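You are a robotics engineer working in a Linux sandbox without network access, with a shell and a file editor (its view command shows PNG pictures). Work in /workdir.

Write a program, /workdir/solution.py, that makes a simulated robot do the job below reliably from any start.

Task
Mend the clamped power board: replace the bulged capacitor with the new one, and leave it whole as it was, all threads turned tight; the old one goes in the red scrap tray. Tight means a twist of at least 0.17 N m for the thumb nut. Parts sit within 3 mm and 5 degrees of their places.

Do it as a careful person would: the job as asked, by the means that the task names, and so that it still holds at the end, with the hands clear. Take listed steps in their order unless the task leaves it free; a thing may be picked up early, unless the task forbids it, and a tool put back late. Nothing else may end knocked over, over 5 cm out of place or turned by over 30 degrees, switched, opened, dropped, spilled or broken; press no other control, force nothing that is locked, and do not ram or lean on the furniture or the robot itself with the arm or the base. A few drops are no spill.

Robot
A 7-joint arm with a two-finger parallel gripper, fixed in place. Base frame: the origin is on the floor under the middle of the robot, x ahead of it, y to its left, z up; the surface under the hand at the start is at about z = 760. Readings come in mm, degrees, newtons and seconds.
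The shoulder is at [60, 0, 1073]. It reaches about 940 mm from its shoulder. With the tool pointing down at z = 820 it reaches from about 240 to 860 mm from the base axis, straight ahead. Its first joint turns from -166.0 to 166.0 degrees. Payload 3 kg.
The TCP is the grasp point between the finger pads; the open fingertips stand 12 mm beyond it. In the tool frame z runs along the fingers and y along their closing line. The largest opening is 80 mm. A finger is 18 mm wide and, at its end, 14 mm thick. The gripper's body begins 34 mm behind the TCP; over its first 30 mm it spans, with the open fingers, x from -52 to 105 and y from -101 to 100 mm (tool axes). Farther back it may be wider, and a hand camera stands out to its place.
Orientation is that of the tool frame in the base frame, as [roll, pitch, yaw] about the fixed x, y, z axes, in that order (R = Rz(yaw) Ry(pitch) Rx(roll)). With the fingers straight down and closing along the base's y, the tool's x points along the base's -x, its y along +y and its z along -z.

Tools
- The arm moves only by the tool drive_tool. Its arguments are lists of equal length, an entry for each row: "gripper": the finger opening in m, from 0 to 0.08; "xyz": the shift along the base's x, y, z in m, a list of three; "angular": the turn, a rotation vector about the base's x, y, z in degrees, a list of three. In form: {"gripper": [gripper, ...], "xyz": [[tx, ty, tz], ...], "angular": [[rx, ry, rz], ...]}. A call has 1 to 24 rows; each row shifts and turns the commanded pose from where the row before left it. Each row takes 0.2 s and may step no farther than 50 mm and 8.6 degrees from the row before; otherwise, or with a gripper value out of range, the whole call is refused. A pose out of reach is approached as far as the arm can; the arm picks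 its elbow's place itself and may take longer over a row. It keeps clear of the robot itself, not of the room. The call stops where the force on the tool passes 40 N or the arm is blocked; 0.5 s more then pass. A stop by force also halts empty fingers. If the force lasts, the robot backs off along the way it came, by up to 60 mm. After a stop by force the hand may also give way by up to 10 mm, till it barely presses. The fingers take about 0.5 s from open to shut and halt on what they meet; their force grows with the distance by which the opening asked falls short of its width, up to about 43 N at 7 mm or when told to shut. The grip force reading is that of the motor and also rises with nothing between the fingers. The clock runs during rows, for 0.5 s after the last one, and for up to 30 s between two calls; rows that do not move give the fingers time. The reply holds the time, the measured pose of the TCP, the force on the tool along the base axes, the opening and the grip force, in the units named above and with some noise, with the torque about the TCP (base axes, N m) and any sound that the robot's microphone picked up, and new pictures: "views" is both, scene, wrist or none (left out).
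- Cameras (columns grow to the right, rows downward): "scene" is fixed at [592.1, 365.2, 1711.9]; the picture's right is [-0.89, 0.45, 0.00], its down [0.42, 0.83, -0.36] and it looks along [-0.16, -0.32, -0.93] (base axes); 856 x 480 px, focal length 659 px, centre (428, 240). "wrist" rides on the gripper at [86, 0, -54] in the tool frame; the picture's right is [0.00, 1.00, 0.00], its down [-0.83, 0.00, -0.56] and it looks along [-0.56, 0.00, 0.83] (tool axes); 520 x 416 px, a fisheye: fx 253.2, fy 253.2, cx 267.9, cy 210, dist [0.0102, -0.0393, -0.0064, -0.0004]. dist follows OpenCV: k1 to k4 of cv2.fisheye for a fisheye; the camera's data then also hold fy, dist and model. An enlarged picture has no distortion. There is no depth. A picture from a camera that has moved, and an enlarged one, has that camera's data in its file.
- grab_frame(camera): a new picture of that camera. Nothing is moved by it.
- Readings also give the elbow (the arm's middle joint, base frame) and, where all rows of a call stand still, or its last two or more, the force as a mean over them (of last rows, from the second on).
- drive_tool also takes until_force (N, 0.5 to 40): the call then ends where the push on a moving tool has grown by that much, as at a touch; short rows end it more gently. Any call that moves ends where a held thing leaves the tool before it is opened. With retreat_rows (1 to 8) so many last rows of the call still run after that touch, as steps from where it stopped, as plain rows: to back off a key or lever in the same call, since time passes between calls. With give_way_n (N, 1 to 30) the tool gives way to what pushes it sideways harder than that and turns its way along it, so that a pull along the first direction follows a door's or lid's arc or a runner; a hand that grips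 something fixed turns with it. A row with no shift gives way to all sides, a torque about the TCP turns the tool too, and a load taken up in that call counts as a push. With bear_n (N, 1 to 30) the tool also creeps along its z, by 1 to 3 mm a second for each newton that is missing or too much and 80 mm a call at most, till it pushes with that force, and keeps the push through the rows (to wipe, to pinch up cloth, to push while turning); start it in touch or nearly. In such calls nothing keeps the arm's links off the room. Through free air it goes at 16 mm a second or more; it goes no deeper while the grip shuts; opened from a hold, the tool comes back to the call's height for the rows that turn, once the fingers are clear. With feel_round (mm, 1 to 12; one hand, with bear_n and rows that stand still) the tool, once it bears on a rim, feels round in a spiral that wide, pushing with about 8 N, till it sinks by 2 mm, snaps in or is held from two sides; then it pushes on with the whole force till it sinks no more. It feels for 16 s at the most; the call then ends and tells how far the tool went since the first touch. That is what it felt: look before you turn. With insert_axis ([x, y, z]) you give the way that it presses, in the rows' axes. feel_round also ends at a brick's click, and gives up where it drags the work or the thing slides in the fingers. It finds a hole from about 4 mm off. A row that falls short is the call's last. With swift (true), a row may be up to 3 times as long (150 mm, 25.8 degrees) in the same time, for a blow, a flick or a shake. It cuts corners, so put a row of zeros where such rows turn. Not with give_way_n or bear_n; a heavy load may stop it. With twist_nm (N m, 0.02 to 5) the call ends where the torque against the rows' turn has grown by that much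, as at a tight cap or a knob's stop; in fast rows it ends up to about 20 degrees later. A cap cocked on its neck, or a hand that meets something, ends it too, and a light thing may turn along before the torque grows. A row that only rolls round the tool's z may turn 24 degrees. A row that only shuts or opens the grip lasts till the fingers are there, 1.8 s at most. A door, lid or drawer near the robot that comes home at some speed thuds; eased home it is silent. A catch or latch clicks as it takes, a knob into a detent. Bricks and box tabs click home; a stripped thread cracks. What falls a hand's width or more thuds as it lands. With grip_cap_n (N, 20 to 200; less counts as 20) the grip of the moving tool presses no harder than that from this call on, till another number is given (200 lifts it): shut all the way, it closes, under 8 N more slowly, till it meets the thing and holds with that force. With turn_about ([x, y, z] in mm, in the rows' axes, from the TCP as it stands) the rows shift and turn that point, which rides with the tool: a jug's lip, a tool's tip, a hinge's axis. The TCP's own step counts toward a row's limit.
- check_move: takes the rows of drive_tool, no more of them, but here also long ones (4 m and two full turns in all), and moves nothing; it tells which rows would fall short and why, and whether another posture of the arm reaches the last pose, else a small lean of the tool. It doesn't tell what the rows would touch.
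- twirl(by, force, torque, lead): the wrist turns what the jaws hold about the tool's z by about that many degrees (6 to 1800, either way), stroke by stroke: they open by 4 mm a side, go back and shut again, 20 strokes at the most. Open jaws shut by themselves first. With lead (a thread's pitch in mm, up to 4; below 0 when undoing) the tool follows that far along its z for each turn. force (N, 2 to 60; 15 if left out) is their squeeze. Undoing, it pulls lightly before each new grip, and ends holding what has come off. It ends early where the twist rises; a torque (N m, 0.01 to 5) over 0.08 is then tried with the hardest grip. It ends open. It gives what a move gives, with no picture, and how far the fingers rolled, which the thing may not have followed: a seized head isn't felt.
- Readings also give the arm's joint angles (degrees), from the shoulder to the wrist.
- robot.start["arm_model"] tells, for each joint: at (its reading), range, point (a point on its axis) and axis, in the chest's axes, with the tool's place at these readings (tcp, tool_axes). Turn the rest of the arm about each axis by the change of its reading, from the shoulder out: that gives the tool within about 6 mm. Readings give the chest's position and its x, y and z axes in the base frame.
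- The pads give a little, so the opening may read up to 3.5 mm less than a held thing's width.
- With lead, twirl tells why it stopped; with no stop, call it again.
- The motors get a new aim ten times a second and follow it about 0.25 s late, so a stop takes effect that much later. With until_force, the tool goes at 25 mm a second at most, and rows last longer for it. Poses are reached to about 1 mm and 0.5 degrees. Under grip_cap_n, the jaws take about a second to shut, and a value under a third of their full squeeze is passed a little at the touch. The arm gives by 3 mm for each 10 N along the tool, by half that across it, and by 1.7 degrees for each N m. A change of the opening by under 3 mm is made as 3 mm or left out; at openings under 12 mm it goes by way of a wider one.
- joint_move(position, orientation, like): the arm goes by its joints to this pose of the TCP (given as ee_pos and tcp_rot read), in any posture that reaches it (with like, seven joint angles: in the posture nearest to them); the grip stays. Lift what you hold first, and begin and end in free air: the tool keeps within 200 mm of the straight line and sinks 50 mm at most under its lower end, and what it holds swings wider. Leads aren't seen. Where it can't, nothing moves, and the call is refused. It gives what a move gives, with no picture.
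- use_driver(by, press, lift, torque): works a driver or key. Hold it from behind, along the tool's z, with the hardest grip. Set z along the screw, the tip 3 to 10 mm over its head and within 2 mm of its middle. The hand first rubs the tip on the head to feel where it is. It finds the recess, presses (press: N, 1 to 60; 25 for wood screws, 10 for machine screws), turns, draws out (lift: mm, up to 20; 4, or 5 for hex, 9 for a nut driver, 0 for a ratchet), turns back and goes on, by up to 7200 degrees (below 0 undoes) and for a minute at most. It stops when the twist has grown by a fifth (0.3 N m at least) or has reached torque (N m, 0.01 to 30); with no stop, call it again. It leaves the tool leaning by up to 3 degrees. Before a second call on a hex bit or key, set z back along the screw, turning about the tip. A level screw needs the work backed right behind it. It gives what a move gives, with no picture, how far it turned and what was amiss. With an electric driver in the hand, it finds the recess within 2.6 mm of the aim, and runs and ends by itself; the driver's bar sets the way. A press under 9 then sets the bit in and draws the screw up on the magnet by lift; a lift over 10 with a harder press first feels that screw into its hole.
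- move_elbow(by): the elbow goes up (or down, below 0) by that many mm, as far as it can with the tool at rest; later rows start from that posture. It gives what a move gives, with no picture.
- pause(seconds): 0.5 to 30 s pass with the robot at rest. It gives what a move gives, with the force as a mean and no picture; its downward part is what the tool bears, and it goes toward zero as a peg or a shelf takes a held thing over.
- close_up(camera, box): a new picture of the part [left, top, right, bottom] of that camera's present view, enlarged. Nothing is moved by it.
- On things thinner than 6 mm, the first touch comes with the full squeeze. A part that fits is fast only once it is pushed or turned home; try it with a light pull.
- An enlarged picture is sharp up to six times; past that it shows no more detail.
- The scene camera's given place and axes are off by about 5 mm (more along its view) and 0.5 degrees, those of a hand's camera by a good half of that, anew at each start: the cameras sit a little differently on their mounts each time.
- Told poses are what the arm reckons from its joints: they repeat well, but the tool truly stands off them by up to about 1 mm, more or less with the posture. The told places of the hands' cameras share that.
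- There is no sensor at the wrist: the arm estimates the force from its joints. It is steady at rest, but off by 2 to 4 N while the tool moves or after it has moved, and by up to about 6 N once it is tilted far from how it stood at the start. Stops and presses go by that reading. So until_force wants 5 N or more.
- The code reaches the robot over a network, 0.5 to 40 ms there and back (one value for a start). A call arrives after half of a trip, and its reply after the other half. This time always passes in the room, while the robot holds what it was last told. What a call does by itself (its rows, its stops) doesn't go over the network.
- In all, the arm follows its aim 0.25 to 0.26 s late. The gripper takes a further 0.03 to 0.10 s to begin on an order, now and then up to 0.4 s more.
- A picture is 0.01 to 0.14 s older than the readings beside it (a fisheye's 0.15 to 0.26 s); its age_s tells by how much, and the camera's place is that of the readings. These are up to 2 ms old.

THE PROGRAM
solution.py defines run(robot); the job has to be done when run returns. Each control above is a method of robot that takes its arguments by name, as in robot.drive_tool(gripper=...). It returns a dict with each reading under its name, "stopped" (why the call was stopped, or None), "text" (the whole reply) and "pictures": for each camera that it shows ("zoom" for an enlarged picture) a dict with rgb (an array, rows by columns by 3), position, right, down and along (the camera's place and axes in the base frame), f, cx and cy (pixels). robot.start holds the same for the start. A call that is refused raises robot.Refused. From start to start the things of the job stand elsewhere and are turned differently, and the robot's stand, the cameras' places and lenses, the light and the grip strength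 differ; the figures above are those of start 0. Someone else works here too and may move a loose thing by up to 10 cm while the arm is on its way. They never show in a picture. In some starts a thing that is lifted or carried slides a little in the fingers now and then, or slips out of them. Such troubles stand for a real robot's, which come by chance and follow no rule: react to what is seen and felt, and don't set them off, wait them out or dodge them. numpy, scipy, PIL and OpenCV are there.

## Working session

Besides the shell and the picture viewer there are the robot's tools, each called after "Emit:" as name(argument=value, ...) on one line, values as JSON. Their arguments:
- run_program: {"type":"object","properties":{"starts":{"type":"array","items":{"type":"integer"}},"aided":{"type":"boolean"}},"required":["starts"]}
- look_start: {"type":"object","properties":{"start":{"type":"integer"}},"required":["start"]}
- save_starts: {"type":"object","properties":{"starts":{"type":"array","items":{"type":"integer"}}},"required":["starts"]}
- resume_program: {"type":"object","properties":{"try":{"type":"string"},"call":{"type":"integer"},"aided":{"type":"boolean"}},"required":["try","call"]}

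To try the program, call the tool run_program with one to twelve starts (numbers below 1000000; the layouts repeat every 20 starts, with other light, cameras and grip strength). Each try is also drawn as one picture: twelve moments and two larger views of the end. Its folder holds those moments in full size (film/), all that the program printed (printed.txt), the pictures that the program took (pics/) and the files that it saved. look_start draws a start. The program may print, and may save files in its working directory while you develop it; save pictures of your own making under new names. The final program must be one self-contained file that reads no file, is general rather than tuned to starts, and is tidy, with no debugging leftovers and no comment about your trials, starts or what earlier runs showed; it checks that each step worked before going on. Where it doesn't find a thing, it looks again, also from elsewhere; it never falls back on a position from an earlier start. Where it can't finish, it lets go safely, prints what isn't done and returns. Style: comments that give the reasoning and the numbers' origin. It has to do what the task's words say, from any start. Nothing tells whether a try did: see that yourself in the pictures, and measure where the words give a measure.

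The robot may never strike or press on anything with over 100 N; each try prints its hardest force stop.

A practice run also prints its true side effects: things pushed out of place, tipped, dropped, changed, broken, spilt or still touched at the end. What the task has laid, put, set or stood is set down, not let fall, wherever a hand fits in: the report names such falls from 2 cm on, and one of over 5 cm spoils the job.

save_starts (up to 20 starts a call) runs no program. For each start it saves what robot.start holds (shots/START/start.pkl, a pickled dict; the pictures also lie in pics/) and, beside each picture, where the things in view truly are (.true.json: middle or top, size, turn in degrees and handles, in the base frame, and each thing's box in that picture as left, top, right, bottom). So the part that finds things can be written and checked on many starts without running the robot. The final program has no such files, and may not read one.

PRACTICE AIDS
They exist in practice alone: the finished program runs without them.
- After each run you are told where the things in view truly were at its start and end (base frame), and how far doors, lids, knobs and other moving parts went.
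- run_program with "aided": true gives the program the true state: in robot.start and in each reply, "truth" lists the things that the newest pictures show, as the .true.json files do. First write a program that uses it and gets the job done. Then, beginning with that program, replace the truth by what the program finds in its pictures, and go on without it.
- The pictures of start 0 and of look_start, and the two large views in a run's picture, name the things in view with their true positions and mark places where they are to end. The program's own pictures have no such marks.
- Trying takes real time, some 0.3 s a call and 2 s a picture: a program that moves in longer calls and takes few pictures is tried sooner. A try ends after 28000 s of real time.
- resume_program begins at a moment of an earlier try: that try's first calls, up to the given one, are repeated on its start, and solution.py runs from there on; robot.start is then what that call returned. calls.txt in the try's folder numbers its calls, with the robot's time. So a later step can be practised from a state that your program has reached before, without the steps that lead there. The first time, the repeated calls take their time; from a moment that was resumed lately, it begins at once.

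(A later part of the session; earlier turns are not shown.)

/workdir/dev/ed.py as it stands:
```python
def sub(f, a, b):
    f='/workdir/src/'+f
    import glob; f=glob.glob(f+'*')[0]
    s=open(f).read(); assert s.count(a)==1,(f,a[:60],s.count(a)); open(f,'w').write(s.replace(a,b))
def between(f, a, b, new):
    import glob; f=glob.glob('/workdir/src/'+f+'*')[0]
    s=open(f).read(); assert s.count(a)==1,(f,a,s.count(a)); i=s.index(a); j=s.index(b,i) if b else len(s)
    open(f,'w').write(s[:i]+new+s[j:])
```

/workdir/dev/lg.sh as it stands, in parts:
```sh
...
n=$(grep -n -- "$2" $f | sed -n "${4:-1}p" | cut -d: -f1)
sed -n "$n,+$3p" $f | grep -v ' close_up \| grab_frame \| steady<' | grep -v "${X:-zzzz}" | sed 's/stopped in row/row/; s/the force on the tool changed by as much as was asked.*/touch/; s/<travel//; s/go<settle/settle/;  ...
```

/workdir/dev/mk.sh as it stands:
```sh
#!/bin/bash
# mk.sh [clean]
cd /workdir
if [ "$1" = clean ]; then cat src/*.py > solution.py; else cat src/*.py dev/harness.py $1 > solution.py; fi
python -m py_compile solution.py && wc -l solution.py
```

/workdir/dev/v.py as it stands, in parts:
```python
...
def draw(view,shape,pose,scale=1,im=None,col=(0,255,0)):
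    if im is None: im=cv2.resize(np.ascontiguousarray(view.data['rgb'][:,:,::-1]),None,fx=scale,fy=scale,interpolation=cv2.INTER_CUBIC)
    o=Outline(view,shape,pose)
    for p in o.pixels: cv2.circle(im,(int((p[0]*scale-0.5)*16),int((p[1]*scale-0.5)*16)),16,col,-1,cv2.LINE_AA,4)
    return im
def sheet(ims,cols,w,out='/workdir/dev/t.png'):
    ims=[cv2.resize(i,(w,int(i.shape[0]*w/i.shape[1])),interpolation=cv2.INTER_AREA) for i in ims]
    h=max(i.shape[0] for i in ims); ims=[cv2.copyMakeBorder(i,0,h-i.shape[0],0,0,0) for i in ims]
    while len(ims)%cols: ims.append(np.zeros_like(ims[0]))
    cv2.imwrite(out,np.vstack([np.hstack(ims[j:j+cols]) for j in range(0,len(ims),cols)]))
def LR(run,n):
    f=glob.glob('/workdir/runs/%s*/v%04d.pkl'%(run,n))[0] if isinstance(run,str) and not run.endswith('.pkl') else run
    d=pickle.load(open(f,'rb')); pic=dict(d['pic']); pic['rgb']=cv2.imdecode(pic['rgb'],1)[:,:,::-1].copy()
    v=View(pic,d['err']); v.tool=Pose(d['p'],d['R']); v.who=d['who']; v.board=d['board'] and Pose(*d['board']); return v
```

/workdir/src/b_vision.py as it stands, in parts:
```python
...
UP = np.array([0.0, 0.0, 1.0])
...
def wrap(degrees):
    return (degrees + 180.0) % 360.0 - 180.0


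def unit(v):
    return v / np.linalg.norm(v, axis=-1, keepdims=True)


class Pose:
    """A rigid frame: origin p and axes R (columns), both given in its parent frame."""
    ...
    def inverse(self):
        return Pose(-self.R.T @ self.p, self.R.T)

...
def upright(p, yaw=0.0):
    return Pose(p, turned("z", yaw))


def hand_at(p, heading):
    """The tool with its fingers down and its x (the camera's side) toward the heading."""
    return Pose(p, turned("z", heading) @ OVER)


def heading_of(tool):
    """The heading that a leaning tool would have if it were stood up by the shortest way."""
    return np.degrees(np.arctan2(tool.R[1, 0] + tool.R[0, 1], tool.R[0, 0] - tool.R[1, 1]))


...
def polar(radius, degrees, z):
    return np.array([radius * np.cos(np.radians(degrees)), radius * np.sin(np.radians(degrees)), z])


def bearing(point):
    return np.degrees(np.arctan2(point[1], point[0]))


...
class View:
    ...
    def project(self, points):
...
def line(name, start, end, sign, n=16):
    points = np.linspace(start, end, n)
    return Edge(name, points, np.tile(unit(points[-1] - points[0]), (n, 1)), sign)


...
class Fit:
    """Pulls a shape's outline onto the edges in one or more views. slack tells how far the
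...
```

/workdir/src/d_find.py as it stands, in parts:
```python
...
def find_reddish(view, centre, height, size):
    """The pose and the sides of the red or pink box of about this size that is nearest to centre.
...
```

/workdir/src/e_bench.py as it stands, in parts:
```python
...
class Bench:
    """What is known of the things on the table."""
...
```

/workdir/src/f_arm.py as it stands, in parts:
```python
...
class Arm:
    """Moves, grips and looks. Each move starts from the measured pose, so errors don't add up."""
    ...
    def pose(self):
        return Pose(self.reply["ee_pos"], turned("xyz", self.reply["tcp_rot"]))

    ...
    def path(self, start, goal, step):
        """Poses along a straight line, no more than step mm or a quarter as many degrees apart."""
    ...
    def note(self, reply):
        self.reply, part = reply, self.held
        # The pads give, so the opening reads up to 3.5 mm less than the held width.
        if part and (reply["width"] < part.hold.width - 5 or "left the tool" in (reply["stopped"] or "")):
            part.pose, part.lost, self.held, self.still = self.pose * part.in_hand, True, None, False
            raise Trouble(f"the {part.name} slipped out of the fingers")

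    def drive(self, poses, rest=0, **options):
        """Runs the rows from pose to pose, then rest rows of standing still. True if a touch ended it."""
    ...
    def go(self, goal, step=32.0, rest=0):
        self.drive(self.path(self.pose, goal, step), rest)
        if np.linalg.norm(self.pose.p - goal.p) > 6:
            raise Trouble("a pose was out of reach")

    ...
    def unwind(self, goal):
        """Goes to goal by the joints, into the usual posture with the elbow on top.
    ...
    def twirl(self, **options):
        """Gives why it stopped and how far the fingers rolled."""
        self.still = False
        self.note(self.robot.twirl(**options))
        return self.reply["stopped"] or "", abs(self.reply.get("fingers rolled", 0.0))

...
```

```bash
cd /workdir && cat > dev/x_exp.py <<'E'

def run(robot):
    import re, time
    a = Arm(robot); m = robot.start["arm_model"]; _st['job'] = type('J', (), dict(bench=Bench()))
    goal = hand_at((220, 530, 1090), -90)
    def show(tag): print(tag, a.pose.p.round(), round(a.pose.tilt), np.round(a.reply['joint angles']), np.round(a.reply['elbow']), a.reply['wrist_force'], (a.reply['stopped'] or '')[:60])
    def jm(goal):
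        toward = bearing(goal.p - a.shoulder); roll = a.mid_roll + wrap(toward - heading_of(goal) + 180 - a.mid_roll)
        try: a.note(robot.joint_move(position=goal.p.tolist(), orientation=Rotation.from_matrix(goal.R).as_euler("xyz", degrees=True).tolist(), like=[toward, -10, 0, 135, 0, 55, roll])); show('JM ok'); return True
        except robot.Refused as e: print('refused', str(e)[:50]); return False
    h0 = heading_of(a.pose)
    for p, h in (((-356, 248, 1150), h0 + 25), ((-350, 0, 1150), h0 + 55), ((-250, -200, 1150), h0 + 85), ((-50, -350, 1150), h0 + 120), ((250, -350, 1150), h0 + 160)):
        poses = [a.pose]; g = hand_at(p, h); s = a.pose
        n = 12; poses = [Pose(s.p + t * (g.p - s.p), Rotation.from_rotvec(t * Rotation.from_matrix(g.R @ s.R.T).as_rotvec()).as_matrix() @ s.R) for t in np.linspace(0, 1, n)]
        a.drive(poses); show('rows')
        if jm(goal) or jm(hand_at((60, -420, 1150), 90)) and jm(hand_at((480, 0, 1150), 180)) and jm(goal): break
    robot.grab_frame(camera='scene')
E
dev/mk.sh dev/x_exp.py
```

```text
1729 solution.py
```

Emit:
run_program(starts=[17], aided=true)

```text
start 17: the program ran to its end; ended at 12 s after 6 calls; force stops 0; side effects: none; picture: runs/049_start17/film.png
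truly, at the start (base frame, mm): hold-down bar middle [220.0, 560.0, 830.0], turned 0.0 degrees; new capacitor middle [414.0, 483.0, 785.0], turned 5.0 degrees; thumb nut middle [126.0, 560.0, 841.0], turned 0.0 degrees; thumb nut middle [314.0, 560.0, 841.0], turned 0.0 degrees; bulged capacitor middle [220.0, 560.0, 806.0], turned 0.0 degrees; scrap top [-5.0, 580.0, 764.0], turned 0.0 degrees; red scrap tray middle [-5.0, 580.0, 775.0], turned 0.0 degrees
truly, at the end (base frame, mm): hold-down bar middle [220.0, 560.0, 830.0], turned 0.0 degrees; new capacitor middle [414.0, 483.0, 785.0], turned 5.0 degrees; thumb nut middle [126.0, 560.0, 841.0], turned 0.0 degrees; thumb nut middle [314.0, 560.0, 841.0], turned 0.0 degrees; bulged capacitor middle [220.0, 560.0, 806.0], turned 0.0 degrees; scrap top [-5.0, 580.0, 764.0], turned 0.0 degrees; small parts cabinet middle [110.0, 805.0, 884.0], turned 180.0 degrees; capacitor holder middle [414.0, 483.0, 768.0], turned 5.0 degrees; red scrap tray middle [-5.0, 580.0, 775.0], turned 0.0 degrees
rows [-356.  247. 1149.] 180 [ 69. -41.  63. 120.  36.  83.  95.] [ -73. -140. 1337.] [-1.1, 0.9, 2.1] 
refused it found no way there; nothing moved
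refused it found no way there; nothing moved
rows [-350.    0. 1150.] 180 [103. -58.  54. 130.  43.  92.  87.] [  51. -251. 1282.] [0.2, 1.7, 0.5] 
JM ok [ 220.  530. 1090.] 180 [ 69.   0.   4. 115.   0.  64. -17.] [  85.   81. 1389.] [-0.9, -2.3, -1.0]
```

```bash
cd /workdir && python - <<'E'
exec(open('dev/ed.py').read())
between('f_','    def unwind(','    def twirl(','''    def unwind(self, goal):
        """Goes to goal by the joints, into the usual posture with the elbow on top.
        If there is no such way, it goes straight there. Both ends have to be in free air."""
        toward = bearing(goal.p - self.shoulder)
        usual = [toward, -10, 0, 135, 0, 55, self.mid_roll + wrap(toward - heading_of(goal) + 180 - self.mid_roll)]
        angles = Rotation.from_matrix(goal.R).as_euler("xyz", degrees=True).tolist()
        self.still = False
        for radius in (480, 410, 380, None):
            try:
                return self.note(self.robot.joint_move(position=goal.p.tolist(), orientation=angles, like=usual))
            except self.robot.Refused:
                side = bearing(self.pose.p - self.shoulder) % 360
                if radius is None or not 105 < side < 200:
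                    return self.go(goal)
                # The camera's mast stands at the left rear. An arm that lies round it has to swing back first.
                place = polar(radius, side + 30, self.pose.p[2]) + (*self.shoulder[:2], 0)
                self.drive(self.path(self.pose, hand_at(place, heading_of(self.pose) + 30), 32.0))

''')
E
dev/mk.sh dev/x_drop.py
```

```text
1749 solution.py
```

Emit:
run_program(starts=[17,20,97,121,41,42], aided=true)

```text
start 17: the program ran to its end; ended at 1397 s after 514 calls; force stops 0; side effects: none; picture: runs/050_start17/film.png
truly, at the start (base frame, mm): hold-down bar middle [220.0, 560.0, 830.0], turned 0.0 degrees; new capacitor middle [414.0, 483.0, 785.0], turned 5.0 degrees; thumb nut middle [126.0, 560.0, 841.0], turned 0.0 degrees; thumb nut middle [314.0, 560.0, 841.0], turned 0.0 degrees; bulged capacitor middle [220.0, 560.0, 806.0], turned 0.0 degrees; scrap top [-5.0, 580.0, 764.0], turned 0.0 degrees; red scrap tray middle [-5.0, 580.0, 775.0], turned 0.0 degrees
truly, at the end (base frame, mm): hold-down bar middle [220.0, 561.0, 830.0], turned 0.0 degrees; new capacitor middle [220.0, 560.0, 806.0], turned 0.0 degrees; thumb nut middle [126.0, 560.0, 841.0], turned 152.0 degrees; thumb nut middle [314.0, 560.0, 841.0], turned -40.0 degrees; bulged capacitor middle [-4.0, 581.0, 776.0], turned -153.0 degrees; scrap top [-5.0, 580.0, 764.0], turned 0.0 degrees; red scrap tray middle [-5.0, 580.0, 775.0], turned 0.0 degrees; small parts cabinet middle [110.0, 805.0, 884.0], turned 180.0 degrees
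Trying again: the bulged capacitor slipped out of the fingers.
Trying again: the bar slipped out of the fingers.
The board is mended.

start 20: the program ran to its end; ended at 1463 s after 864 calls; force stops 0; side effects: rc scrap was pushed out of place; picture: runs/050_start20/film.png
truly, at the start (base frame, mm): hold-down bar middle [552.0, 99.0, 830.0], turned -45.0 degrees; new capacitor middle [749.0, 28.0, 785.0], turned -72.0 degrees; thumb nut middle [485.0, 165.0, 841.0], turned -45.0 degrees; thumb nut middle [618.0, 33.0, 841.0], turned -45.0 degrees; bulged capacitor middle [552.0, 99.0, 806.0], turned -45.0 degrees; scrap top [407.0, 272.0, 764.0], turned -45.0 degrees; small drawer marked SALVAGE middle [573.0, 434.0, 967.0], slid to 0.0 (shut 0.0, open 110.0); small drawer marked FEET middle [652.0, 355.0, 967.0], slid to 0.0 (shut 0.0, open 110.0); red scrap tray middle [407.0, 272.0, 775.0], turned -45.0 degrees; small parts cabinet middle [647.0, 350.0, 884.0], turned 135.0 degrees; small drawer marked RESISTORS middle [731.0, 276.0, 967.0], slid to 0.0 (shut 0.0, open 110.0)
truly, at the end (base frame, mm): hold-down bar middle [552.0, 99.0, 830.0], turned -45.0 degrees; new capacitor middle [552.0, 99.0, 806.0], turned -45.0 degrees; thumb nut middle [425.0, 87.0, 767.0], turned 89.0 degrees; thumb nut middle [918.0, -65.0, 768.0], turned 50.0 degrees; bulged capacitor middle [409.0, 277.0, 772.0], turned -49.0 degrees; scrap top [405.0, 363.0, 764.0], turned -49.0 degrees; capacitor holder middle [749.0, 28.0, 768.0], turned -72.0 degrees; small drawer marked RESISTORS middle [733.0, 278.0, 967.0], slid to 0.0 (shut 0.0, open 110.0)
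truly, parts that move: small drawer marked SALVAGE slides from 0 (shut) to 110 (open) mm: 0 at the start, 0 to 0 on the way, 0 at the end; small drawer marked FEET slides from 0 (shut) to 110 (open) mm: 0 at the start, 0 to 0 on the way, 0 at the end; small drawer marked RESISTORS slides from 0 (shut) to 110 (open) mm: 0 at the start, 0 to 0 on the way, 0 at the end
Trying again: the bulged capacitor slipped out of the fingers.
Trying again: the bulged capacitor isn't where it was a moment ago.
Trying again: the fingers landed on something at the bulged capacitor.
Trying again: the fingers landed on something at the bulged capacitor.
Trying again: the fingers landed on something at the bulged capacitor.
Trying again: the fingers landed on something at the bulged capacitor.
Trying again: the fingers landed on something at the bulged capacitor.
Trying again: the bar slipped out of the fingers.
Trying again: the thumb nut slipped out of the fingers.
Trying again: a pose was out of reach.
Trying again: the hand can't get there.
Trying again: the hand can't get there.
Trying again: the hand can't get there.
Trying again: the hand can't get there.
Trying again: the hand can't get there.
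Stopped: the hand can't get there. Not done: tighten the first nut; tighten the second nut; see that the bulged capacitor is still in the tray.

start 97: the program ran to its end; ended at 1622 s after 630 calls; force stops 0; side effects: none; picture: runs/050_start97/film.png
truly, at the start (base frame, mm): hold-down bar middle [220.0, 560.0, 830.0], turned 0.0 degrees; new capacitor middle [414.0, 483.0, 785.0], turned 5.0 degrees; thumb nut middle [126.0, 560.0, 841.0], turned 0.0 degrees; thumb nut middle [314.0, 560.0, 841.0], turned 0.0 degrees; bulged capacitor middle [220.0, 560.0, 806.0], turned 0.0 degrees; scrap top [-5.0, 580.0, 764.0], turned 0.0 degrees; red scrap tray middle [-5.0, 580.0, 775.0], turned 0.0 degrees
truly, at the end (base frame, mm): hold-down bar middle [220.0, 561.0, 830.0], turned 0.0 degrees; new capacitor middle [220.0, 560.0, 806.0], turned 0.0 degrees; thumb nut middle [126.0, 560.0, 841.0], turned 157.0 degrees; thumb nut middle [314.0, 560.0, 841.0], turned 169.0 degrees; bulged capacitor middle [-6.0, 590.0, 776.0], turned -1.0 degrees; scrap top [-5.0, 581.0, 764.0], turned 0.0 degrees; red scrap tray middle [-5.0, 581.0, 775.0], turned 0.0 degrees; small parts cabinet middle [110.0, 805.0, 884.0], turned 180.0 degrees
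Trying again: the thumb nut slipped out of the fingers.
Trying again: the bulged capacitor slipped out of the fingers.
Trying again: the bar slipped out of the fingers.
Trying again: the thumb nut slipped out of the fingers.
Trying again: the thumb nut slipped out of the fingers.
The board is mended.

start 121: the program ran to its end; ended at 1454 s after 544 calls; force stops 0; side effects: none; picture: runs/050_start121/film.png
truly, at the start (base frame, mm): hold-down bar middle [220.0, 410.0, 830.0], turned 0.0 degrees; new capacitor middle [476.0, 485.0, 785.0], turned 16.0 degrees; thumb nut middle [126.0, 410.0, 841.0], turned 0.0 degrees; thumb nut middle [314.0, 410.0, 841.0], turned 0.0 degrees; bulged capacitor middle [220.0, 410.0, 806.0], turned 0.0 degrees; scrap top [-5.0, 430.0, 764.0], turned 0.0 degrees; red scrap tray middle [-5.0, 430.0, 775.0], turned 0.0 degrees; small parts cabinet middle [110.0, 655.0, 884.0], turned 180.0 degrees
truly, at the end (base frame, mm): hold-down bar middle [220.0, 410.0, 830.0], turned 0.0 degrees; new capacitor middle [220.0, 410.0, 806.0], turned 0.0 degrees; thumb nut middle [126.0, 410.0, 841.0], turned 156.0 degrees; thumb nut middle [314.0, 410.0, 841.0], turned 16.0 degrees; bulged capacitor middle [-4.0, 410.0, 776.0], turned 0.0 degrees; scrap top [-5.0, 430.0, 764.0], turned 0.0 degrees; red scrap tray middle [-5.0, 430.0, 775.0], turned 0.0 degrees; small parts cabinet middle [110.0, 655.0, 884.0], turned 180.0 degrees
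Trying again: the thumb nut slipped out of the fingers.
Trying again: the bar slipped out of the fingers.
Trying again: the new capacitor slipped out of the fingers.
Trying again: the thumb nut isn't where it was a moment ago.
The board is mended.

start 41: the program ran to its end; ended at 1500 s after 585 calls; force stops 0; side effects: none; picture: runs/050_start41/film.png
truly, at the start (base frame, mm): hold-down bar middle [220.0, 410.0, 830.0], turned 0.0 degrees; new capacitor middle [476.0, 485.0, 785.0], turned 16.0 degrees; thumb nut middle [126.0, 410.0, 841.0], turned 0.0 degrees; thumb nut middle [314.0, 410.0, 841.0], turned 0.0 degrees; bulged capacitor middle [220.0, 410.0, 806.0], turned 0.0 degrees; scrap top [-5.0, 430.0, 764.0], turned 0.0 degrees; small drawer marked RESISTORS middle [222.0, 662.0, 967.0], slid to 0.0 (shut 0.0, open 110.0); capacitor holder middle [476.0, 485.0, 768.0], turned 16.0 degrees; small drawer marked FEET middle [110.0, 662.0, 967.0], slid to 0.0 (shut 0.0, open 110.0); small parts cabinet middle [110.0, 655.0, 884.0], turned 180.0 degrees
truly, at the end (base frame, mm): hold-down bar middle [220.0, 410.0, 830.0], turned 0.0 degrees; new capacitor middle [220.0, 410.0, 806.0], turned 0.0 degrees; thumb nut middle [126.0, 410.0, 841.0], turned -148.0 degrees; thumb nut middle [314.0, 410.0, 841.0], turned -78.0 degrees; bulged capacitor middle [-5.0, 432.0, 776.0], turned 115.0 degrees; scrap top [-5.0, 430.0, 764.0], turned 0.0 degrees; red scrap tray middle [-5.0, 430.0, 775.0], turned 0.0 degrees; small drawer marked FEET middle [110.0, 662.0, 967.0], slid to 0.0 (shut 0.0, open 110.0); small parts cabinet middle [110.0, 655.0, 884.0], turned 180.0 degrees; small drawer marked RESISTORS middle [222.0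, 662.0, 967.0], slid to 0.0 (shut 0.0, open 110.0)
truly, parts that move: small drawer marked RESISTORS slides from 0 (shut) to 110 (open) mm: 0 at the start, 0 to 0 on the way, 0 at the end; small drawer marked FEET slides from 0 (shut) to 110 (open) mm: 0 at the start, 0 to 0 on the way, 0 at the end
Trying again: the bulged capacitor slipped out of the fingers.
Trying again: the bar slipped out of the fingers.
Trying again: the thumb nut slipped out of the fingers.
The board is mended.

start 42: the program ran to its end; ended at 1585 s after 628 calls; force stops 0; side effects: rc worn was dropped, not set down; picture: runs/050_start42/film.png
truly, at the start (base frame, mm): hold-down bar middle [587.0, 205.0, 830.0], turned -45.0 degrees; new capacitor middle [781.0, 34.0, 785.0], turned -30.0 degrees; thumb nut middle [520.0, 272.0, 841.0], turned -45.0 degrees; thumb nut middle [653.0, 139.0, 841.0], turned -45.0 degrees; bulged capacitor middle [587.0, 205.0, 806.0], turned -45.0 degrees; scrap top [442.0, 378.0, 764.0], turned -45.0 degrees; red scrap tray middle [442.0, 378.0, 775.0], turned -45.0 degrees; small parts cabinet middle [682.0, 456.0, 884.0], turned 135.0 degrees
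truly, at the end (base frame, mm): hold-down bar middle [587.0, 205.0, 830.0], turned -45.0 degrees; new capacitor middle [587.0, 205.0, 806.0], turned -45.0 degrees; thumb nut middle [520.0, 272.0, 841.0], turned 73.0 degrees; thumb nut middle [653.0, 139.0, 841.0], turned -153.0 degrees; bulged capacitor middle [415.0, 395.0, 784.0], turned -156.0 degrees; scrap top [441.0, 379.0, 764.0], turned -45.0 degrees; red scrap tray middle [441.0, 379.0, 775.0], turned -45.0 degrees; small parts cabinet middle [682.0, 456.0, 884.0], turned 135.0 degrees
Trying again: the bulged capacitor slipped out of the fingers.
Trying again: the new capacitor slipped out of the fingers.
Trying again: the thumb nut isn't where it was a moment ago.
The board is mended.
```

```bash
cd /workdir && grep -n ">> \|TROUBLE\|INJECT\|STEP\|TRUTH red\|TRUTH small parts" runs/050_start20/log.txt | sed -n '/INJECT drop bulged/,/STEP new/p' | grep -v "TRUTH red" | cut -c1-170 | head -40;  grep -n "TRUTH red" runs/050_start20/log.txt | awk 'NR%3==1' | head -20 | tr '\n' ';' | sed 's/      TRUTH red scrap tray//g'
```

```text
202:INJECT drop bulged capacitor (-130.8 12.1 159.8|-52.5 r0.1 p-0.0) w 0.0
203:!!! TROUBLE the bulged capacitor slipped out of the fingers
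221:    >> recognise bulged capacitor at (-130.7 12.0 71.0|-52.5 r0.0 p0.0) -> None cpu 28.1
235:    >> recognise bulged capacitor at (-142.8 -32.8 71.0|45.1 r0.0 p0.0) -> None cpu 22.7
246:    >> recognise bulged capacitor at (-162.6 -35.7 41.0|45.1 r0.0 p0.0) -> (-160.6 -16.2 11.3|tilt 88 z->86.2 x->114.3) cpu 21.6
247:    >> find bulged capacitor (-160.6 -16.2 13.7|tilt 88 z->86.2 x->86.2) mid [-161.95  -36.65   13.  ] cpu 74.0
254:!!! TROUBLE the bulged capacitor isn't where it was a moment ago
261:    >> find bulged capacitor (-160.3 -17.1 13.4|tilt 88 z->85.8 x->85.8) mid [-161.78  -37.56   12.88] cpu 0.4
275:!!! TROUBLE the fingers landed on something at the bulged capacitor
282:    >> find bulged capacitor (-160.2 -17.2 13.1|tilt 89 z->85.7 x->85.7) mid [-161.74  -37.66   12.76] cpu 0.3
295:!!! TROUBLE the fingers landed on something at the bulged capacitor
302:    >> find bulged capacitor (-160.3 -17.3 13.1|tilt 89 z->85.8 x->85.8) mid [-161.82  -37.76   12.73] cpu 0.4
313:!!! TROUBLE the fingers landed on something at the bulged capacitor
320:    >> find bulged capacitor (-160.1 -17.3 13.0|tilt 89 z->85.8 x->85.8) mid [-161.57  -37.71   12.69] cpu 0.4
332:!!! TROUBLE the fingers landed on something at the bulged capacitor
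339:    >> find bulged capacitor (-160.1 -17.1 13.0|tilt 89 z->85.8 x->85.8) mid [-161.62  -37.59   12.7 ] cpu 0.7
350:!!! TROUBLE the fingers landed on something at the bulged capacitor
357:    >> find bulged capacitor (-160.2 -17.4 13.0|tilt 89 z->85.8 x->85.8) mid [-161.67  -37.79   12.7 ] cpu 0.4
374:    >> take bulged capacitor moving w25.0 tool [ -8.8    0.   -16.65] [-142.8     0.    109.58] cpu 10.0
415:    >> recognise bulged capacitor at (-229.5 22.0 41.0|92.5 r0.0 p0.0) -> (-225.3 44.9 11.5|tilt 88 z->85.0 x->87.9) cpu 10.7
416:    >> find bulged capacitor (-225.3 44.9 13.8|tilt 88 z->85.0 x->85.0) mid [-227.1    24.47   13.06] cpu 11.1
417:==== STEP new capacitor plug_in after call 343
7:(407 272 775|-45 t0);292:(-231 20 15|-2 t0);373:(-224 23 39|-5 t1);382:(-263 93 160|-30 t16);391:(-291 81 40|-4 t1);
```

```bash
cd /workdir && sed -n 358,415p runs/050_start20/log.txt | grep -v "close_up\|steady\|grab_frame" | sed 's/stopped in row/row/; s/the force on the tool changed by as much as was asked.*/touch/' | cut -c1-185; python - <<'E'
exec(open('dev/v.py').read())
import glob
F=sorted(glob.glob('runs/050_start20/f0*.jpg')); F=[f for f in F if 225<int(f[-8:-4])<345]; print([f[-8:-4] for f in F])
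sheet([cv2.imread(f) for f in F[:2]+F[-6:]],4,390)
E
```

```text
307 t902 go<travel<take<scrap (-161.2 -42.9 114.2|-94.1 r0.3 p16.0) F [2.0, -0.3, -0.4] w 40.5 0.0 q7 -42.3 E+2 g326  
308 t905 shift<feel_to<travel<take<scrap (-161.9 -42.5 51.5|-94.1 r0.4 p15.8) F [0.6, -0.5, 1.2] w 40.5 0.1 q7 -101.6 E-19 g241  
      FIT  cap_shape [310] (-160.2 -18.1 12.9|tilt 89 z->85.4 x->85.8) d [ 1.   -0.49 -0.1 ] hand [-13.25   0.03 -43.73] 0.67 {'foot': 0.58, 'rim': 0.55, 'side': 0.91}
      FIT  cap_shape [310] (-160.2 -18.1 12.9|tilt 89 z->85.4 x->85.8) d [ 1.   -0.49 -0.1 ] hand [-13.25   0.03 -43.73] 0.67 {'foot': 0.58, 'rim': 0.55, 'side': 0.91}
311 t908 go<settle<take<scrap (-162.0 -42.4 48.5|-94.7 r-0.0 p15.5) F [-0.1, -0.2, 0.1] w 34.3 0.2 q7 -100.3 E-20 g240  
312 t911 shift<feel_to<take<scrap (-161.6 -34.1 21.4|-94.7 r-0.0 p15.5) F [1.2, -1.9, 0.2] w 34.3 0.0 q7 -117.1 E-8 g209  
      TRUTH bulged capacit(-162 -37 12|-3 t90)
      TRUTH red scrap tray(-229 20 15|-1 t0)
313 t917 grip<lift<take<scrap (-162.2 -34.6 21.8|-94.6 r0.1 p15.4) F [1.3, -0.8, -0.2] w 26.5 38.4 q7 -117.3 E-9 g210  
      TRUTH bulged capacit(-162 -36 12|-5 t90)
      TRUTH red scrap tray(-224 23 16|-5 t1)
314 t919 shift<lift<take<scrap (-161.7 -34.1 44.2|-94.6 r0.1 p15.4) F [0.0, -1.7, -1.6] w 26.5 37.7 q7 -100.1 E-22 g232  
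      TRUTH bulged capacit(-161 -36 35|-5 t90)
      TRUTH red scrap tray(-224 23 39|-5 t1)
    >> take bulged capacitor moving w25.0 tool [ -8.8    0.   -16.65] [-142.8     0.    109.58] cpu 10.0
      TRUTH bulged capacit(-161 -37 35|-4 t90)
      TRUTH red scrap tray(-224 23 38|-5 t1)
316 t921 shift<travel<view_from<scrap (-161.9 -35.0 121.4|-94.7 r-0.0 p15.4) F [1.6, 1.6, -2.4] w 26.5 38.4 q7 -32.2 E-1 g327  
      TRUTH bulged capacit(-161 -37 112|-5 t90)
      TRUTH red scrap tray(-224 22 116|-5 t1)
317 t923 go<travel<view_from<scrap (-228.8 18.9 179.7|-119.8 r0.4 p-0.2) F [-0.7, -3.2, -2.1] w 26.5 38.1 q7 22.0 E+9 g269  
      TRUTH bulged capacit(-231 14 171|-39 t106)
      TRUTH red scrap tray(-263 93 160|-30 t16)
      TRUTH red scrap tray(-263 93 160|-30 t16)
321 t926 go<travel<set_down<scrap (-228.8 25.1 122.2|-94.4 r0.1 p14.9) F [-1.2, 0.9, -0.7] w 26.5 37.7 q7 -2.6 E-2 g282  
      TRUTH bulged capacit(-229 23 113|-5 t91)
      TRUTH red scrap tray(-291 81 116|-4 t1)
322 t931 shift<feel_to<travel<set_down<scrap (-228.8 24.6 46.2|-94.4 r0.1 p14.9) F [0.9, -0.7, 0.7] w 26.5 38.1 q7 5.6 E+0 g278  
      TRUTH bulged capacit(-229 23 37|-5 t91)
      TRUTH red scrap tray(-291 81 40|-4 t1)
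323 t935 shift<feel_to<set_down<scrap (-229.2 25.8 21.9|-94.4 r-0.0 p15.4) F [2.1, -0.3, 2.1] w 26.5 38.6 q7 5.3 E+3 g279  row 15: touch
      TRUTH bulged capacit(-229 24 12|-4 t90)
      TRUTH red scrap tray(-292 82 16|-4 t1)
324 t936 grip<release<set_down<scrap (-228.6 25.1 21.8|-94.4 r-0.4 p15.0) F [1.3, 1.2, 0.2] w 27.5 0.7 q7 5.4 E+1 g278  
      TRUTH bulged capacit(-228 24 12|-4 t90)
      TRUTH red scrap tray(-292 82 15|-4 t0)
325 t937 grip<release<set_down<scrap (-228.6 25.1 21.8|-94.4 r-0.4 p15.0) F [1.6, 0.9, 0.3] w 33.7 0.0 q7 5.4 E+1 g278  
326 t938 shift<release<set_down<scrap (-229.0 16.9 50.0|-94.4 r-0.4 p15.0) F [0.4, -1.0, 0.8] w 33.7 0.0 q7 5.6 E-2 g286  
328 t940 shift<travel<view_from<face<is_still_at<find (-229.2 17.1 114.6|-94.4 r-0.5 p15.0) F [0.8, -1.6, 0.3] w 59.5 0.1 q7 -4.2 E-4 g289  
329 t941 go<travel<view_from<face<is_still_at<find (-229.3 22.0 112.1|-90.1 r0.3 p-0.1) F [0.1, -1.2, 0.8] w 59.5 0.1 q7 -3.0 E-9 g241  
      FIT  cap_shape [331] (-225.5 43.9 12.7|tilt 89 z->85.8 x->92.8) d [-0.14 -0.36 -0.4 ] hand [-21.86   3.45 -99.29] 0.63 {'foot': 0.58, 'rim': 0.59, 'side': 0.72}
333 t943 go<travel<view_from<face<recognise<find (-229.4 22.1 112.1|-89.7 r0.3 p0.0) F [-1.0, -2.2, 1.2] w 59.5 0.0 q7 -3.6 E-9 g241  
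337 t952 go<travel<view_from<recognise<find (-227.9 26.0 111.8|20.5 r-0.3 p-0.3) F [0.2, -2.6, -0.4] w 59.5 0.1 q7 -112.0 E-14 g236  
341 t958 go<travel<view_from<recognise<find (-227.1 26.0 112.1|-169.8 r-0.0 p0.3) F [0.1, -2.0, -0.4] w 59.5 0.0 q7 75.9 E-7 g237  
      FIT  cap_shape [335, 339, 343] (-225.3 44.9 11.5|tilt 88 z->85.0 x->87.9) d [-0.2  -0.2   3.86] hand [  -4.65  -18.34 -100.5 ] 0.73 {'foot': 0.75, 'rim': 0.69, 'side': 0.77}
    >> recognise bulged capacitor at (-229.5 22.0 41.0|92.5 r0.0 p0.0) -> (-225.3 44.9 11.5|tilt 88 z->85.0 x->87.9) cpu 10.7
['0226', '0231', '0243', '0248', '0259', '0264', '0274', '0279', '0290', '0295', '0305', '0310', '0331', '0335', '0339', '0343']
```

View /workdir/dev/t.png

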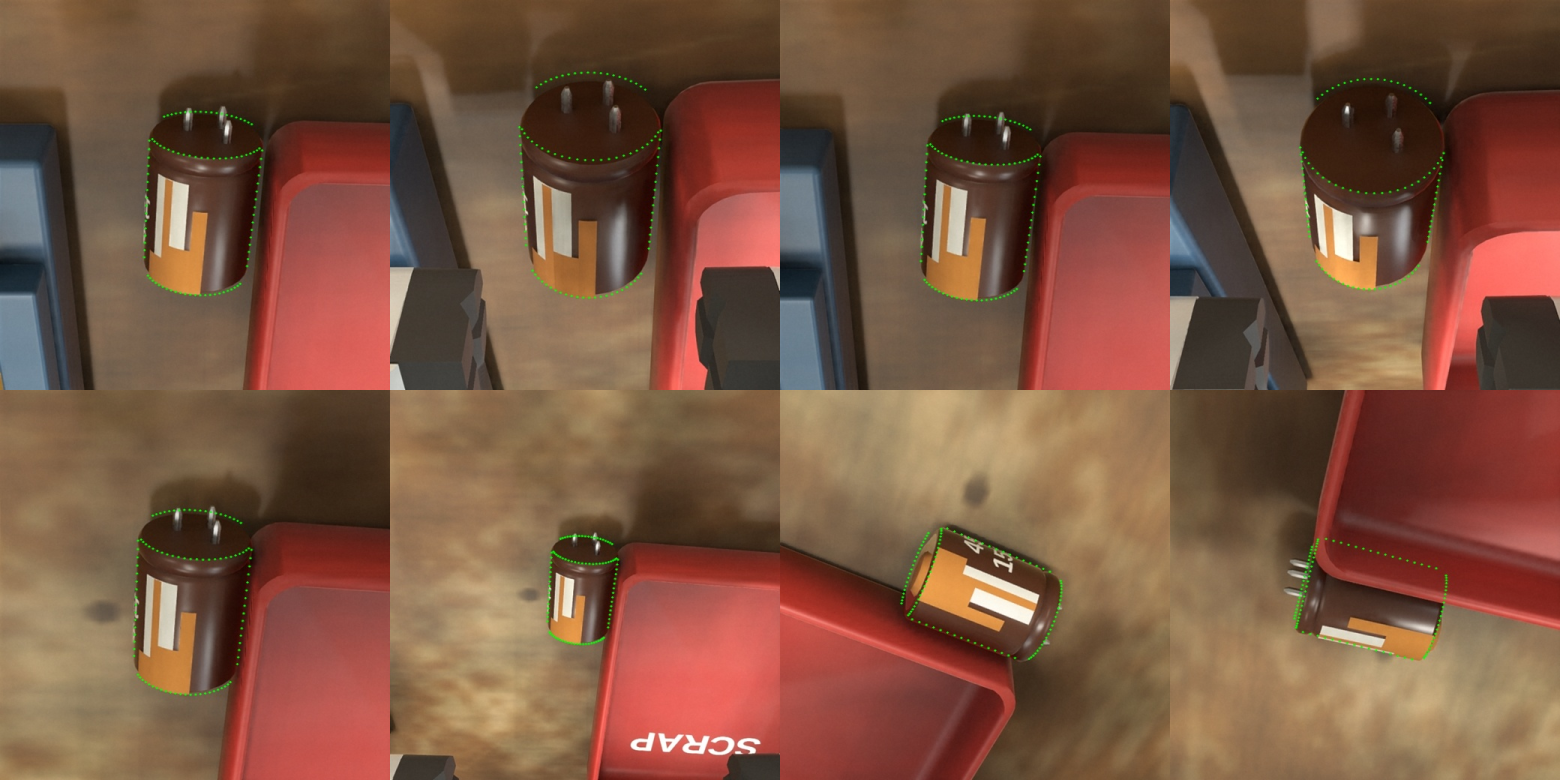

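```bash
cd /workdir && sed -n 262,352p runs/050_start20/log.txt | grep "feel_to<take\|TROUBLE" | sed 's/stopped in row/row/; s/the force on the tool changed by as much as was asked.*/touch/' | cut -c1-130 | awk '/TROUBLE/{print last} {last=$0}'; grep -n ">> \|TROUBLE\|INJECT" runs/050_start20/log.txt | sed -n '/INJECT drop thumb/,$p' | cut -c1-170 | head -12; python - <<'E'
exec(open('dev/v.py').read())
d=json.load(open('shots/19/pics/000_scene.true.json')); T=d if isinstance(d,list) else d.get('things',d)
print([{k:t[k] for k in t if k!='box'} for t in T if 'scrap' in t['name']])
for r in ('050_start20','050_start17','050_start41','050_start42','047_start19','047_start16'):
    L=[l for l in open('runs/%s/log.txt'%r) if 'grab_frame look<overview' in l][:4]; out=[]
    for l in L:
        v=LR(r,int(l.split()[0])); t=find_reddish(v,v.board.p,21,(115,140))
        if t: P=v.board.inverse()*t[0]; out.append('(%.0f %.0f|%.0f %s)'%(*P.p[:2],wrap(4*P.yaw)/4,np.sort(t[1]).round()))
    print(r,*out)
E
```

```text
237 t746 shift<feel_to<take<scrap (-162.5 -39.9 42.3|-94.6 r0.1 p1.3) F [1.0, -0.6, 1.9] w 34.3 0.4 q7 -7.3 E-9 g296  row 3: touch
253 t782 shift<feel_to<take<scrap (-161.7 -37.7 42.4|85.9 r-0.1 p-1.0) F [0.9, -1.0, 1.3] w 34.3 0.1 q7 -190.4 E-5 g291  row 3: to
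268 t814 shift<feel_to<take<scrap (-161.3 -38.2 42.4|-94.1 r-0.1 p0.8) F [-0.2, -1.4, 1.1] w 34.3 0.1 q7 -8.3 E-9 g292  row 3: tou
284 t849 shift<feel_to<take<scrap (-161.5 -37.6 42.6|86.0 r-0.2 p-1.0) F [0.4, -1.0, -0.8] w 34.3 0.1 q7 -190.3 E-5 g291  row 3: t
299 t882 shift<feel_to<take<scrap (-161.7 -38.5 42.3|-94.2 r-0.3 p0.9) F [0.4, -1.1, 2.8] w 34.3 0.0 q7 -7.7 E-11 g293  row 3: tou
650:INJECT drop thumb nut (120.8 -1.8 117.5|-82.6 r0.3 p-0.4) w 0.0
651:!!! TROUBLE the thumb nut slipped out of the fingers
658:    >> recognise thumb nut at (120.9 -2.6 44.0|-112.4 r0.0 p0.0) -> None cpu 4.7
666:    >> recognise thumb nut at (193.8 -15.2 14.0|45.1 r0.0 p0.0) -> None cpu 3.1
693:    >> recognise thumb nut at (364.6 133.7 14.0|45.1 r0.0 p0.0) -> (375.1 143.0 12.8|45.1 r2.5 p-3.4) cpu 13.5
694:    >> find thumb nut (375.1 143.0 14.8|-90.0 r0.6 p4.1) mid [375.18 143.46   7.83] cpu 22.2
695:    >> tip_over False cpu 0.0
709:!!! TROUBLE a pose was out of reach
721:    >> find thumb nut (374.9 141.4 15.4|-90.0 r0.6 p4.6) mid [375.01 141.97   8.45] cpu 1.4
722:    >> tip_over False cpu 0.0
761:!!! TROUBLE the hand can't get there
773:    >> find thumb nut (375.1 141.7 15.6|-90.0 r0.5 p4.7) mid [375.16 142.29   8.58] cpu 1.4
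[{'name': 'scrap', 'top': [480.0, -45.0, 764.0], 'size': [104.0, 134.0], 'yaw': -90.0}, {'name': 'red scrap tray', 'centre': [480.0, -45.0, 775.0], 'size': [110.0, 140.0, 30.0], 'yaw': -90.0, 'tilt': 0, 'foot_top_z': [760.0, 790.0]}]
050_start20 (-226 20|0 [115. 148.]) (-222 20|-1 [141. 148.]) (-224 20|0 [126. 148.]) (-225 20|0 [127. 148.])
050_start17 (-226 20|0 [116. 148.]) (-223 20|0 [142. 148.]) (-225 21|0 [130. 150.]) (-225 21|0 [130. 150.])
050_start41 (-226 21|0 [116. 150.]) (-222 23|0 [144. 150.]) (-224 22|0 [128. 148.]) (-224 23|0 [128. 150.])
050_start42 (-226 22|0 [117. 148.]) (-223 23|0 [144. 150.]) (-226 23|0 [129. 150.]) (-226 23|0 [129. 150.])
047_start19 (-226 22|0 [116. 148.]) (-225 21|0 [142. 146.]) (-225 21|0 [126. 150.]) (-226 21|0 [128. 150.])
047_start16 (-226 21|-0 [115. 148.]) (-222 21|-0 [141. 148.]) (-225 21|-0 [127. 148.]) (-225 21|-0 [127. 148.])
```

```bash
cd /workdir && for r in 050_start121 050_start42 047_start217; do n=$(grep -n "moment ago" runs/$r/log.txt | head -1 | cut -d: -f1); sed -n "$((n-12)),$((n+30))p" runs/$r/log.txt | grep "TRUTH thumb\|>> find\|FIT" | cut -c1-130 | uniq | head -5; echo; done; python - <<'E'
exec(open('dev/v.py').read())
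S=set()
for f in glob.glob('shots/*/pics/000_scene.true.json'):
    d=json.load(open(f)); T=d if isinstance(d,list) else d.get('things',d)
    S|={(t['name'],tuple(t['size'])) for t in T if t['name'] in('red scrap tray','capacitor holder')}
print(S)
def tray_shape(eye):
    E=[]
    for inset in (0.3,2.7):
        x,y=55-inset,70-inset
        c=np.array([(-x,-y,0),(x,-y,0),(x,y,0),(-x,y,0),(-x,-y,0)],float)
        E+=[line('rim%d'%inset,a+10*unit(b-a),b-10*unit(b-a),0,20) for a,b in zip(c,c[1:])]
    return E
ims=[]
for r in ('050_start20','050_start17','050_start41','050_start42','047_start19','047_start16'):
    L=[l for l in open('runs/%s/log.txt'%r) if 'grab_frame look<overview' in l][:3]+[l for l in open('runs/%s/log.txt'%r) if 'grab_frame look<scrap' in l][:1]; out=[]
    for l in L:
        v=LR(r,int(l.split()[0])); t=find_reddish(v,v.board.p,21,(115,140))
        if t:
            g=upright(t[0].p+UP*30,v.board.yaw+wrap(4*(t[0].yaw-v.board.yaw))/4)
            f=Fit([v],tray_shape,g,(3,3,0,0,0,1),reaches=(4,3,3,2,2)); P=v.board.inverse()*f.pose; Q=v.board.inverse()*g
            out.append('(%.0f %.0f>%.1f %.1f|%.1f %.2f)'%(*Q.p[:2],*P.p[:2],P.yaw,f.share))
            if r in('050_start17','047_start19') and len(out)>2: im=draw(v,tray_shape,f.pose,3); c=(v.project(f.pose.p)*3).astype(int); ims.append(cv2.getRectSubPix(im,(600,600),tuple(map(float,c))))
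    print(r,*out)
sheet(ims,4,390)
E
```

```text
      FIT  nut_shape [372] (201.0 -27.8 14.1|-90.0 r-0.1 p0.0) d [ 0.33 -0.12 -0.58] hand [  0.65   0.24 -97.41] 0.96 {'foot': 1.0
    >> find thumb nut (201.0 -27.8 14.1|-90.0 r-0.1 p0.0) mid [201.02 -27.76   7.08] cpu 0.3
      TRUTH thumb nut(253 -109 7|39 t0)
      FIT  nut_shape [377] (201.0 -27.8 14.1|-90.0 r-0.1 p0.0) d [0. 0. 0.] hand [  0.14  -0.22 -32.11] 0.00 {'foot': 0.0, 'hole':
      FIT  nut_shape [383] (201.0 -27.8 14.1|-90.0 r-0.1 p0.0) d [0. 0. 0.] hand [  0.45   0.04 -98.21] 0.00 {'foot': 0.0, 'hole':

      FIT  nut_shape [453] (181.3 -23.2 14.4|-90.0 r-0.1 p0.2) d [ 0.39 -0.03 -0.03] hand [  0.04  -0.25 -97.52] 0.93 {'foot': 1.0
    >> find thumb nut (181.3 -23.2 14.4|-90.0 r-0.1 p0.2) mid [181.29 -23.13   7.43] cpu 0.3
      TRUTH thumb nut(139 -94 7|-86 t0)
      FIT  nut_shape [458] (181.3 -23.2 14.4|-90.0 r-0.1 p0.2) d [0. 0. 0.] hand [ -0.41  -0.33 -32.92] 0.00 {'foot': 0.0, 'hole':
      FIT  nut_shape [464] (181.3 -23.2 14.4|-90.0 r-0.1 p0.2) d [0. 0. 0.] hand [ -0.6   -0.71 -97.62] 0.00 {'foot': 0.0, 'hole':

      FIT  nut_shape [447] (20.9 -94.3 14.2|-90.0 r-0.0 p0.1) d [-0.3   0.08  0.16] hand [ -0.36   0.92 -98.12] 0.97 {'foot': 1.0,
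    >> find thumb nut (20.9 -94.3 14.2|-90.0 r-0.0 p0.1) mid [ 20.89 -94.26   7.2 ] cpu 0.6
      TRUTH thumb nut(74 -96 7|-178 t0)
      FIT  nut_shape [452] (18.2 -94.2 14.2|-90.0 r-0.0 p0.1) d [0.34 0.11 0.01] hand [ -0.2   -3.42 -32.8 ] 0.04 {'foot': 0.0, 'h
      FIT  nut_shape [458] (20.9 -94.3 14.2|-90.0 r-0.0 p0.1) d [0. 0. 0.] hand [ -0.43  -0.01 -98.02] 0.00 {'foot': 0.0, 'hole': 

{('red scrap tray', (110.0, 140.0, 30.0)), ('capacitor holder', (60.0, 60.0, 16.0))}
050_start20 (-226 20>-224.1 17.6|0.0 0.72) (-222 20>-221.8 18.0|-0.8 0.92) (-224 20>-223.0 16.7|-0.0 0.97)
050_start17 (-226 20>-225.2 18.3|0.1 0.77) (-223 20>-223.8 19.0|-0.0 0.97) (-225 21>-224.2 18.8|-0.0 0.81) (-226 23>-224.5 22.7|0.0 0.79)
050_start41 (-226 21>-223.7 19.3|0.1 0.84) (-222 23>-222.8 20.2|0.1 0.97) (-224 22>-223.3 19.5|-0.0 0.81) (-226 23>-224.6 22.4|-0.1 0.77)
050_start42 (-226 22>-223.6 19.8|0.1 0.86) (-223 23>-223.4 19.8|0.0 0.95) (-226 23>-223.6 19.8|0.0 0.74)
047_start19 (-226 22>-224.6 19.3|-0.1 0.72) (-225 21>-224.9 19.4|-0.0 0.99) (-225 21>-224.5 19.2|0.0 0.86) (-225 23>-225.4 22.5|-0.0 0.71)
047_start16 (-226 21>-224.0 18.3|-0.0 0.93) (-222 21>-222.5 18.4|0.0 0.94) (-225 21>-223.3 18.3|-0.1 0.81) (-225 21>-224.9 21.9|-0.0 0.79)
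```

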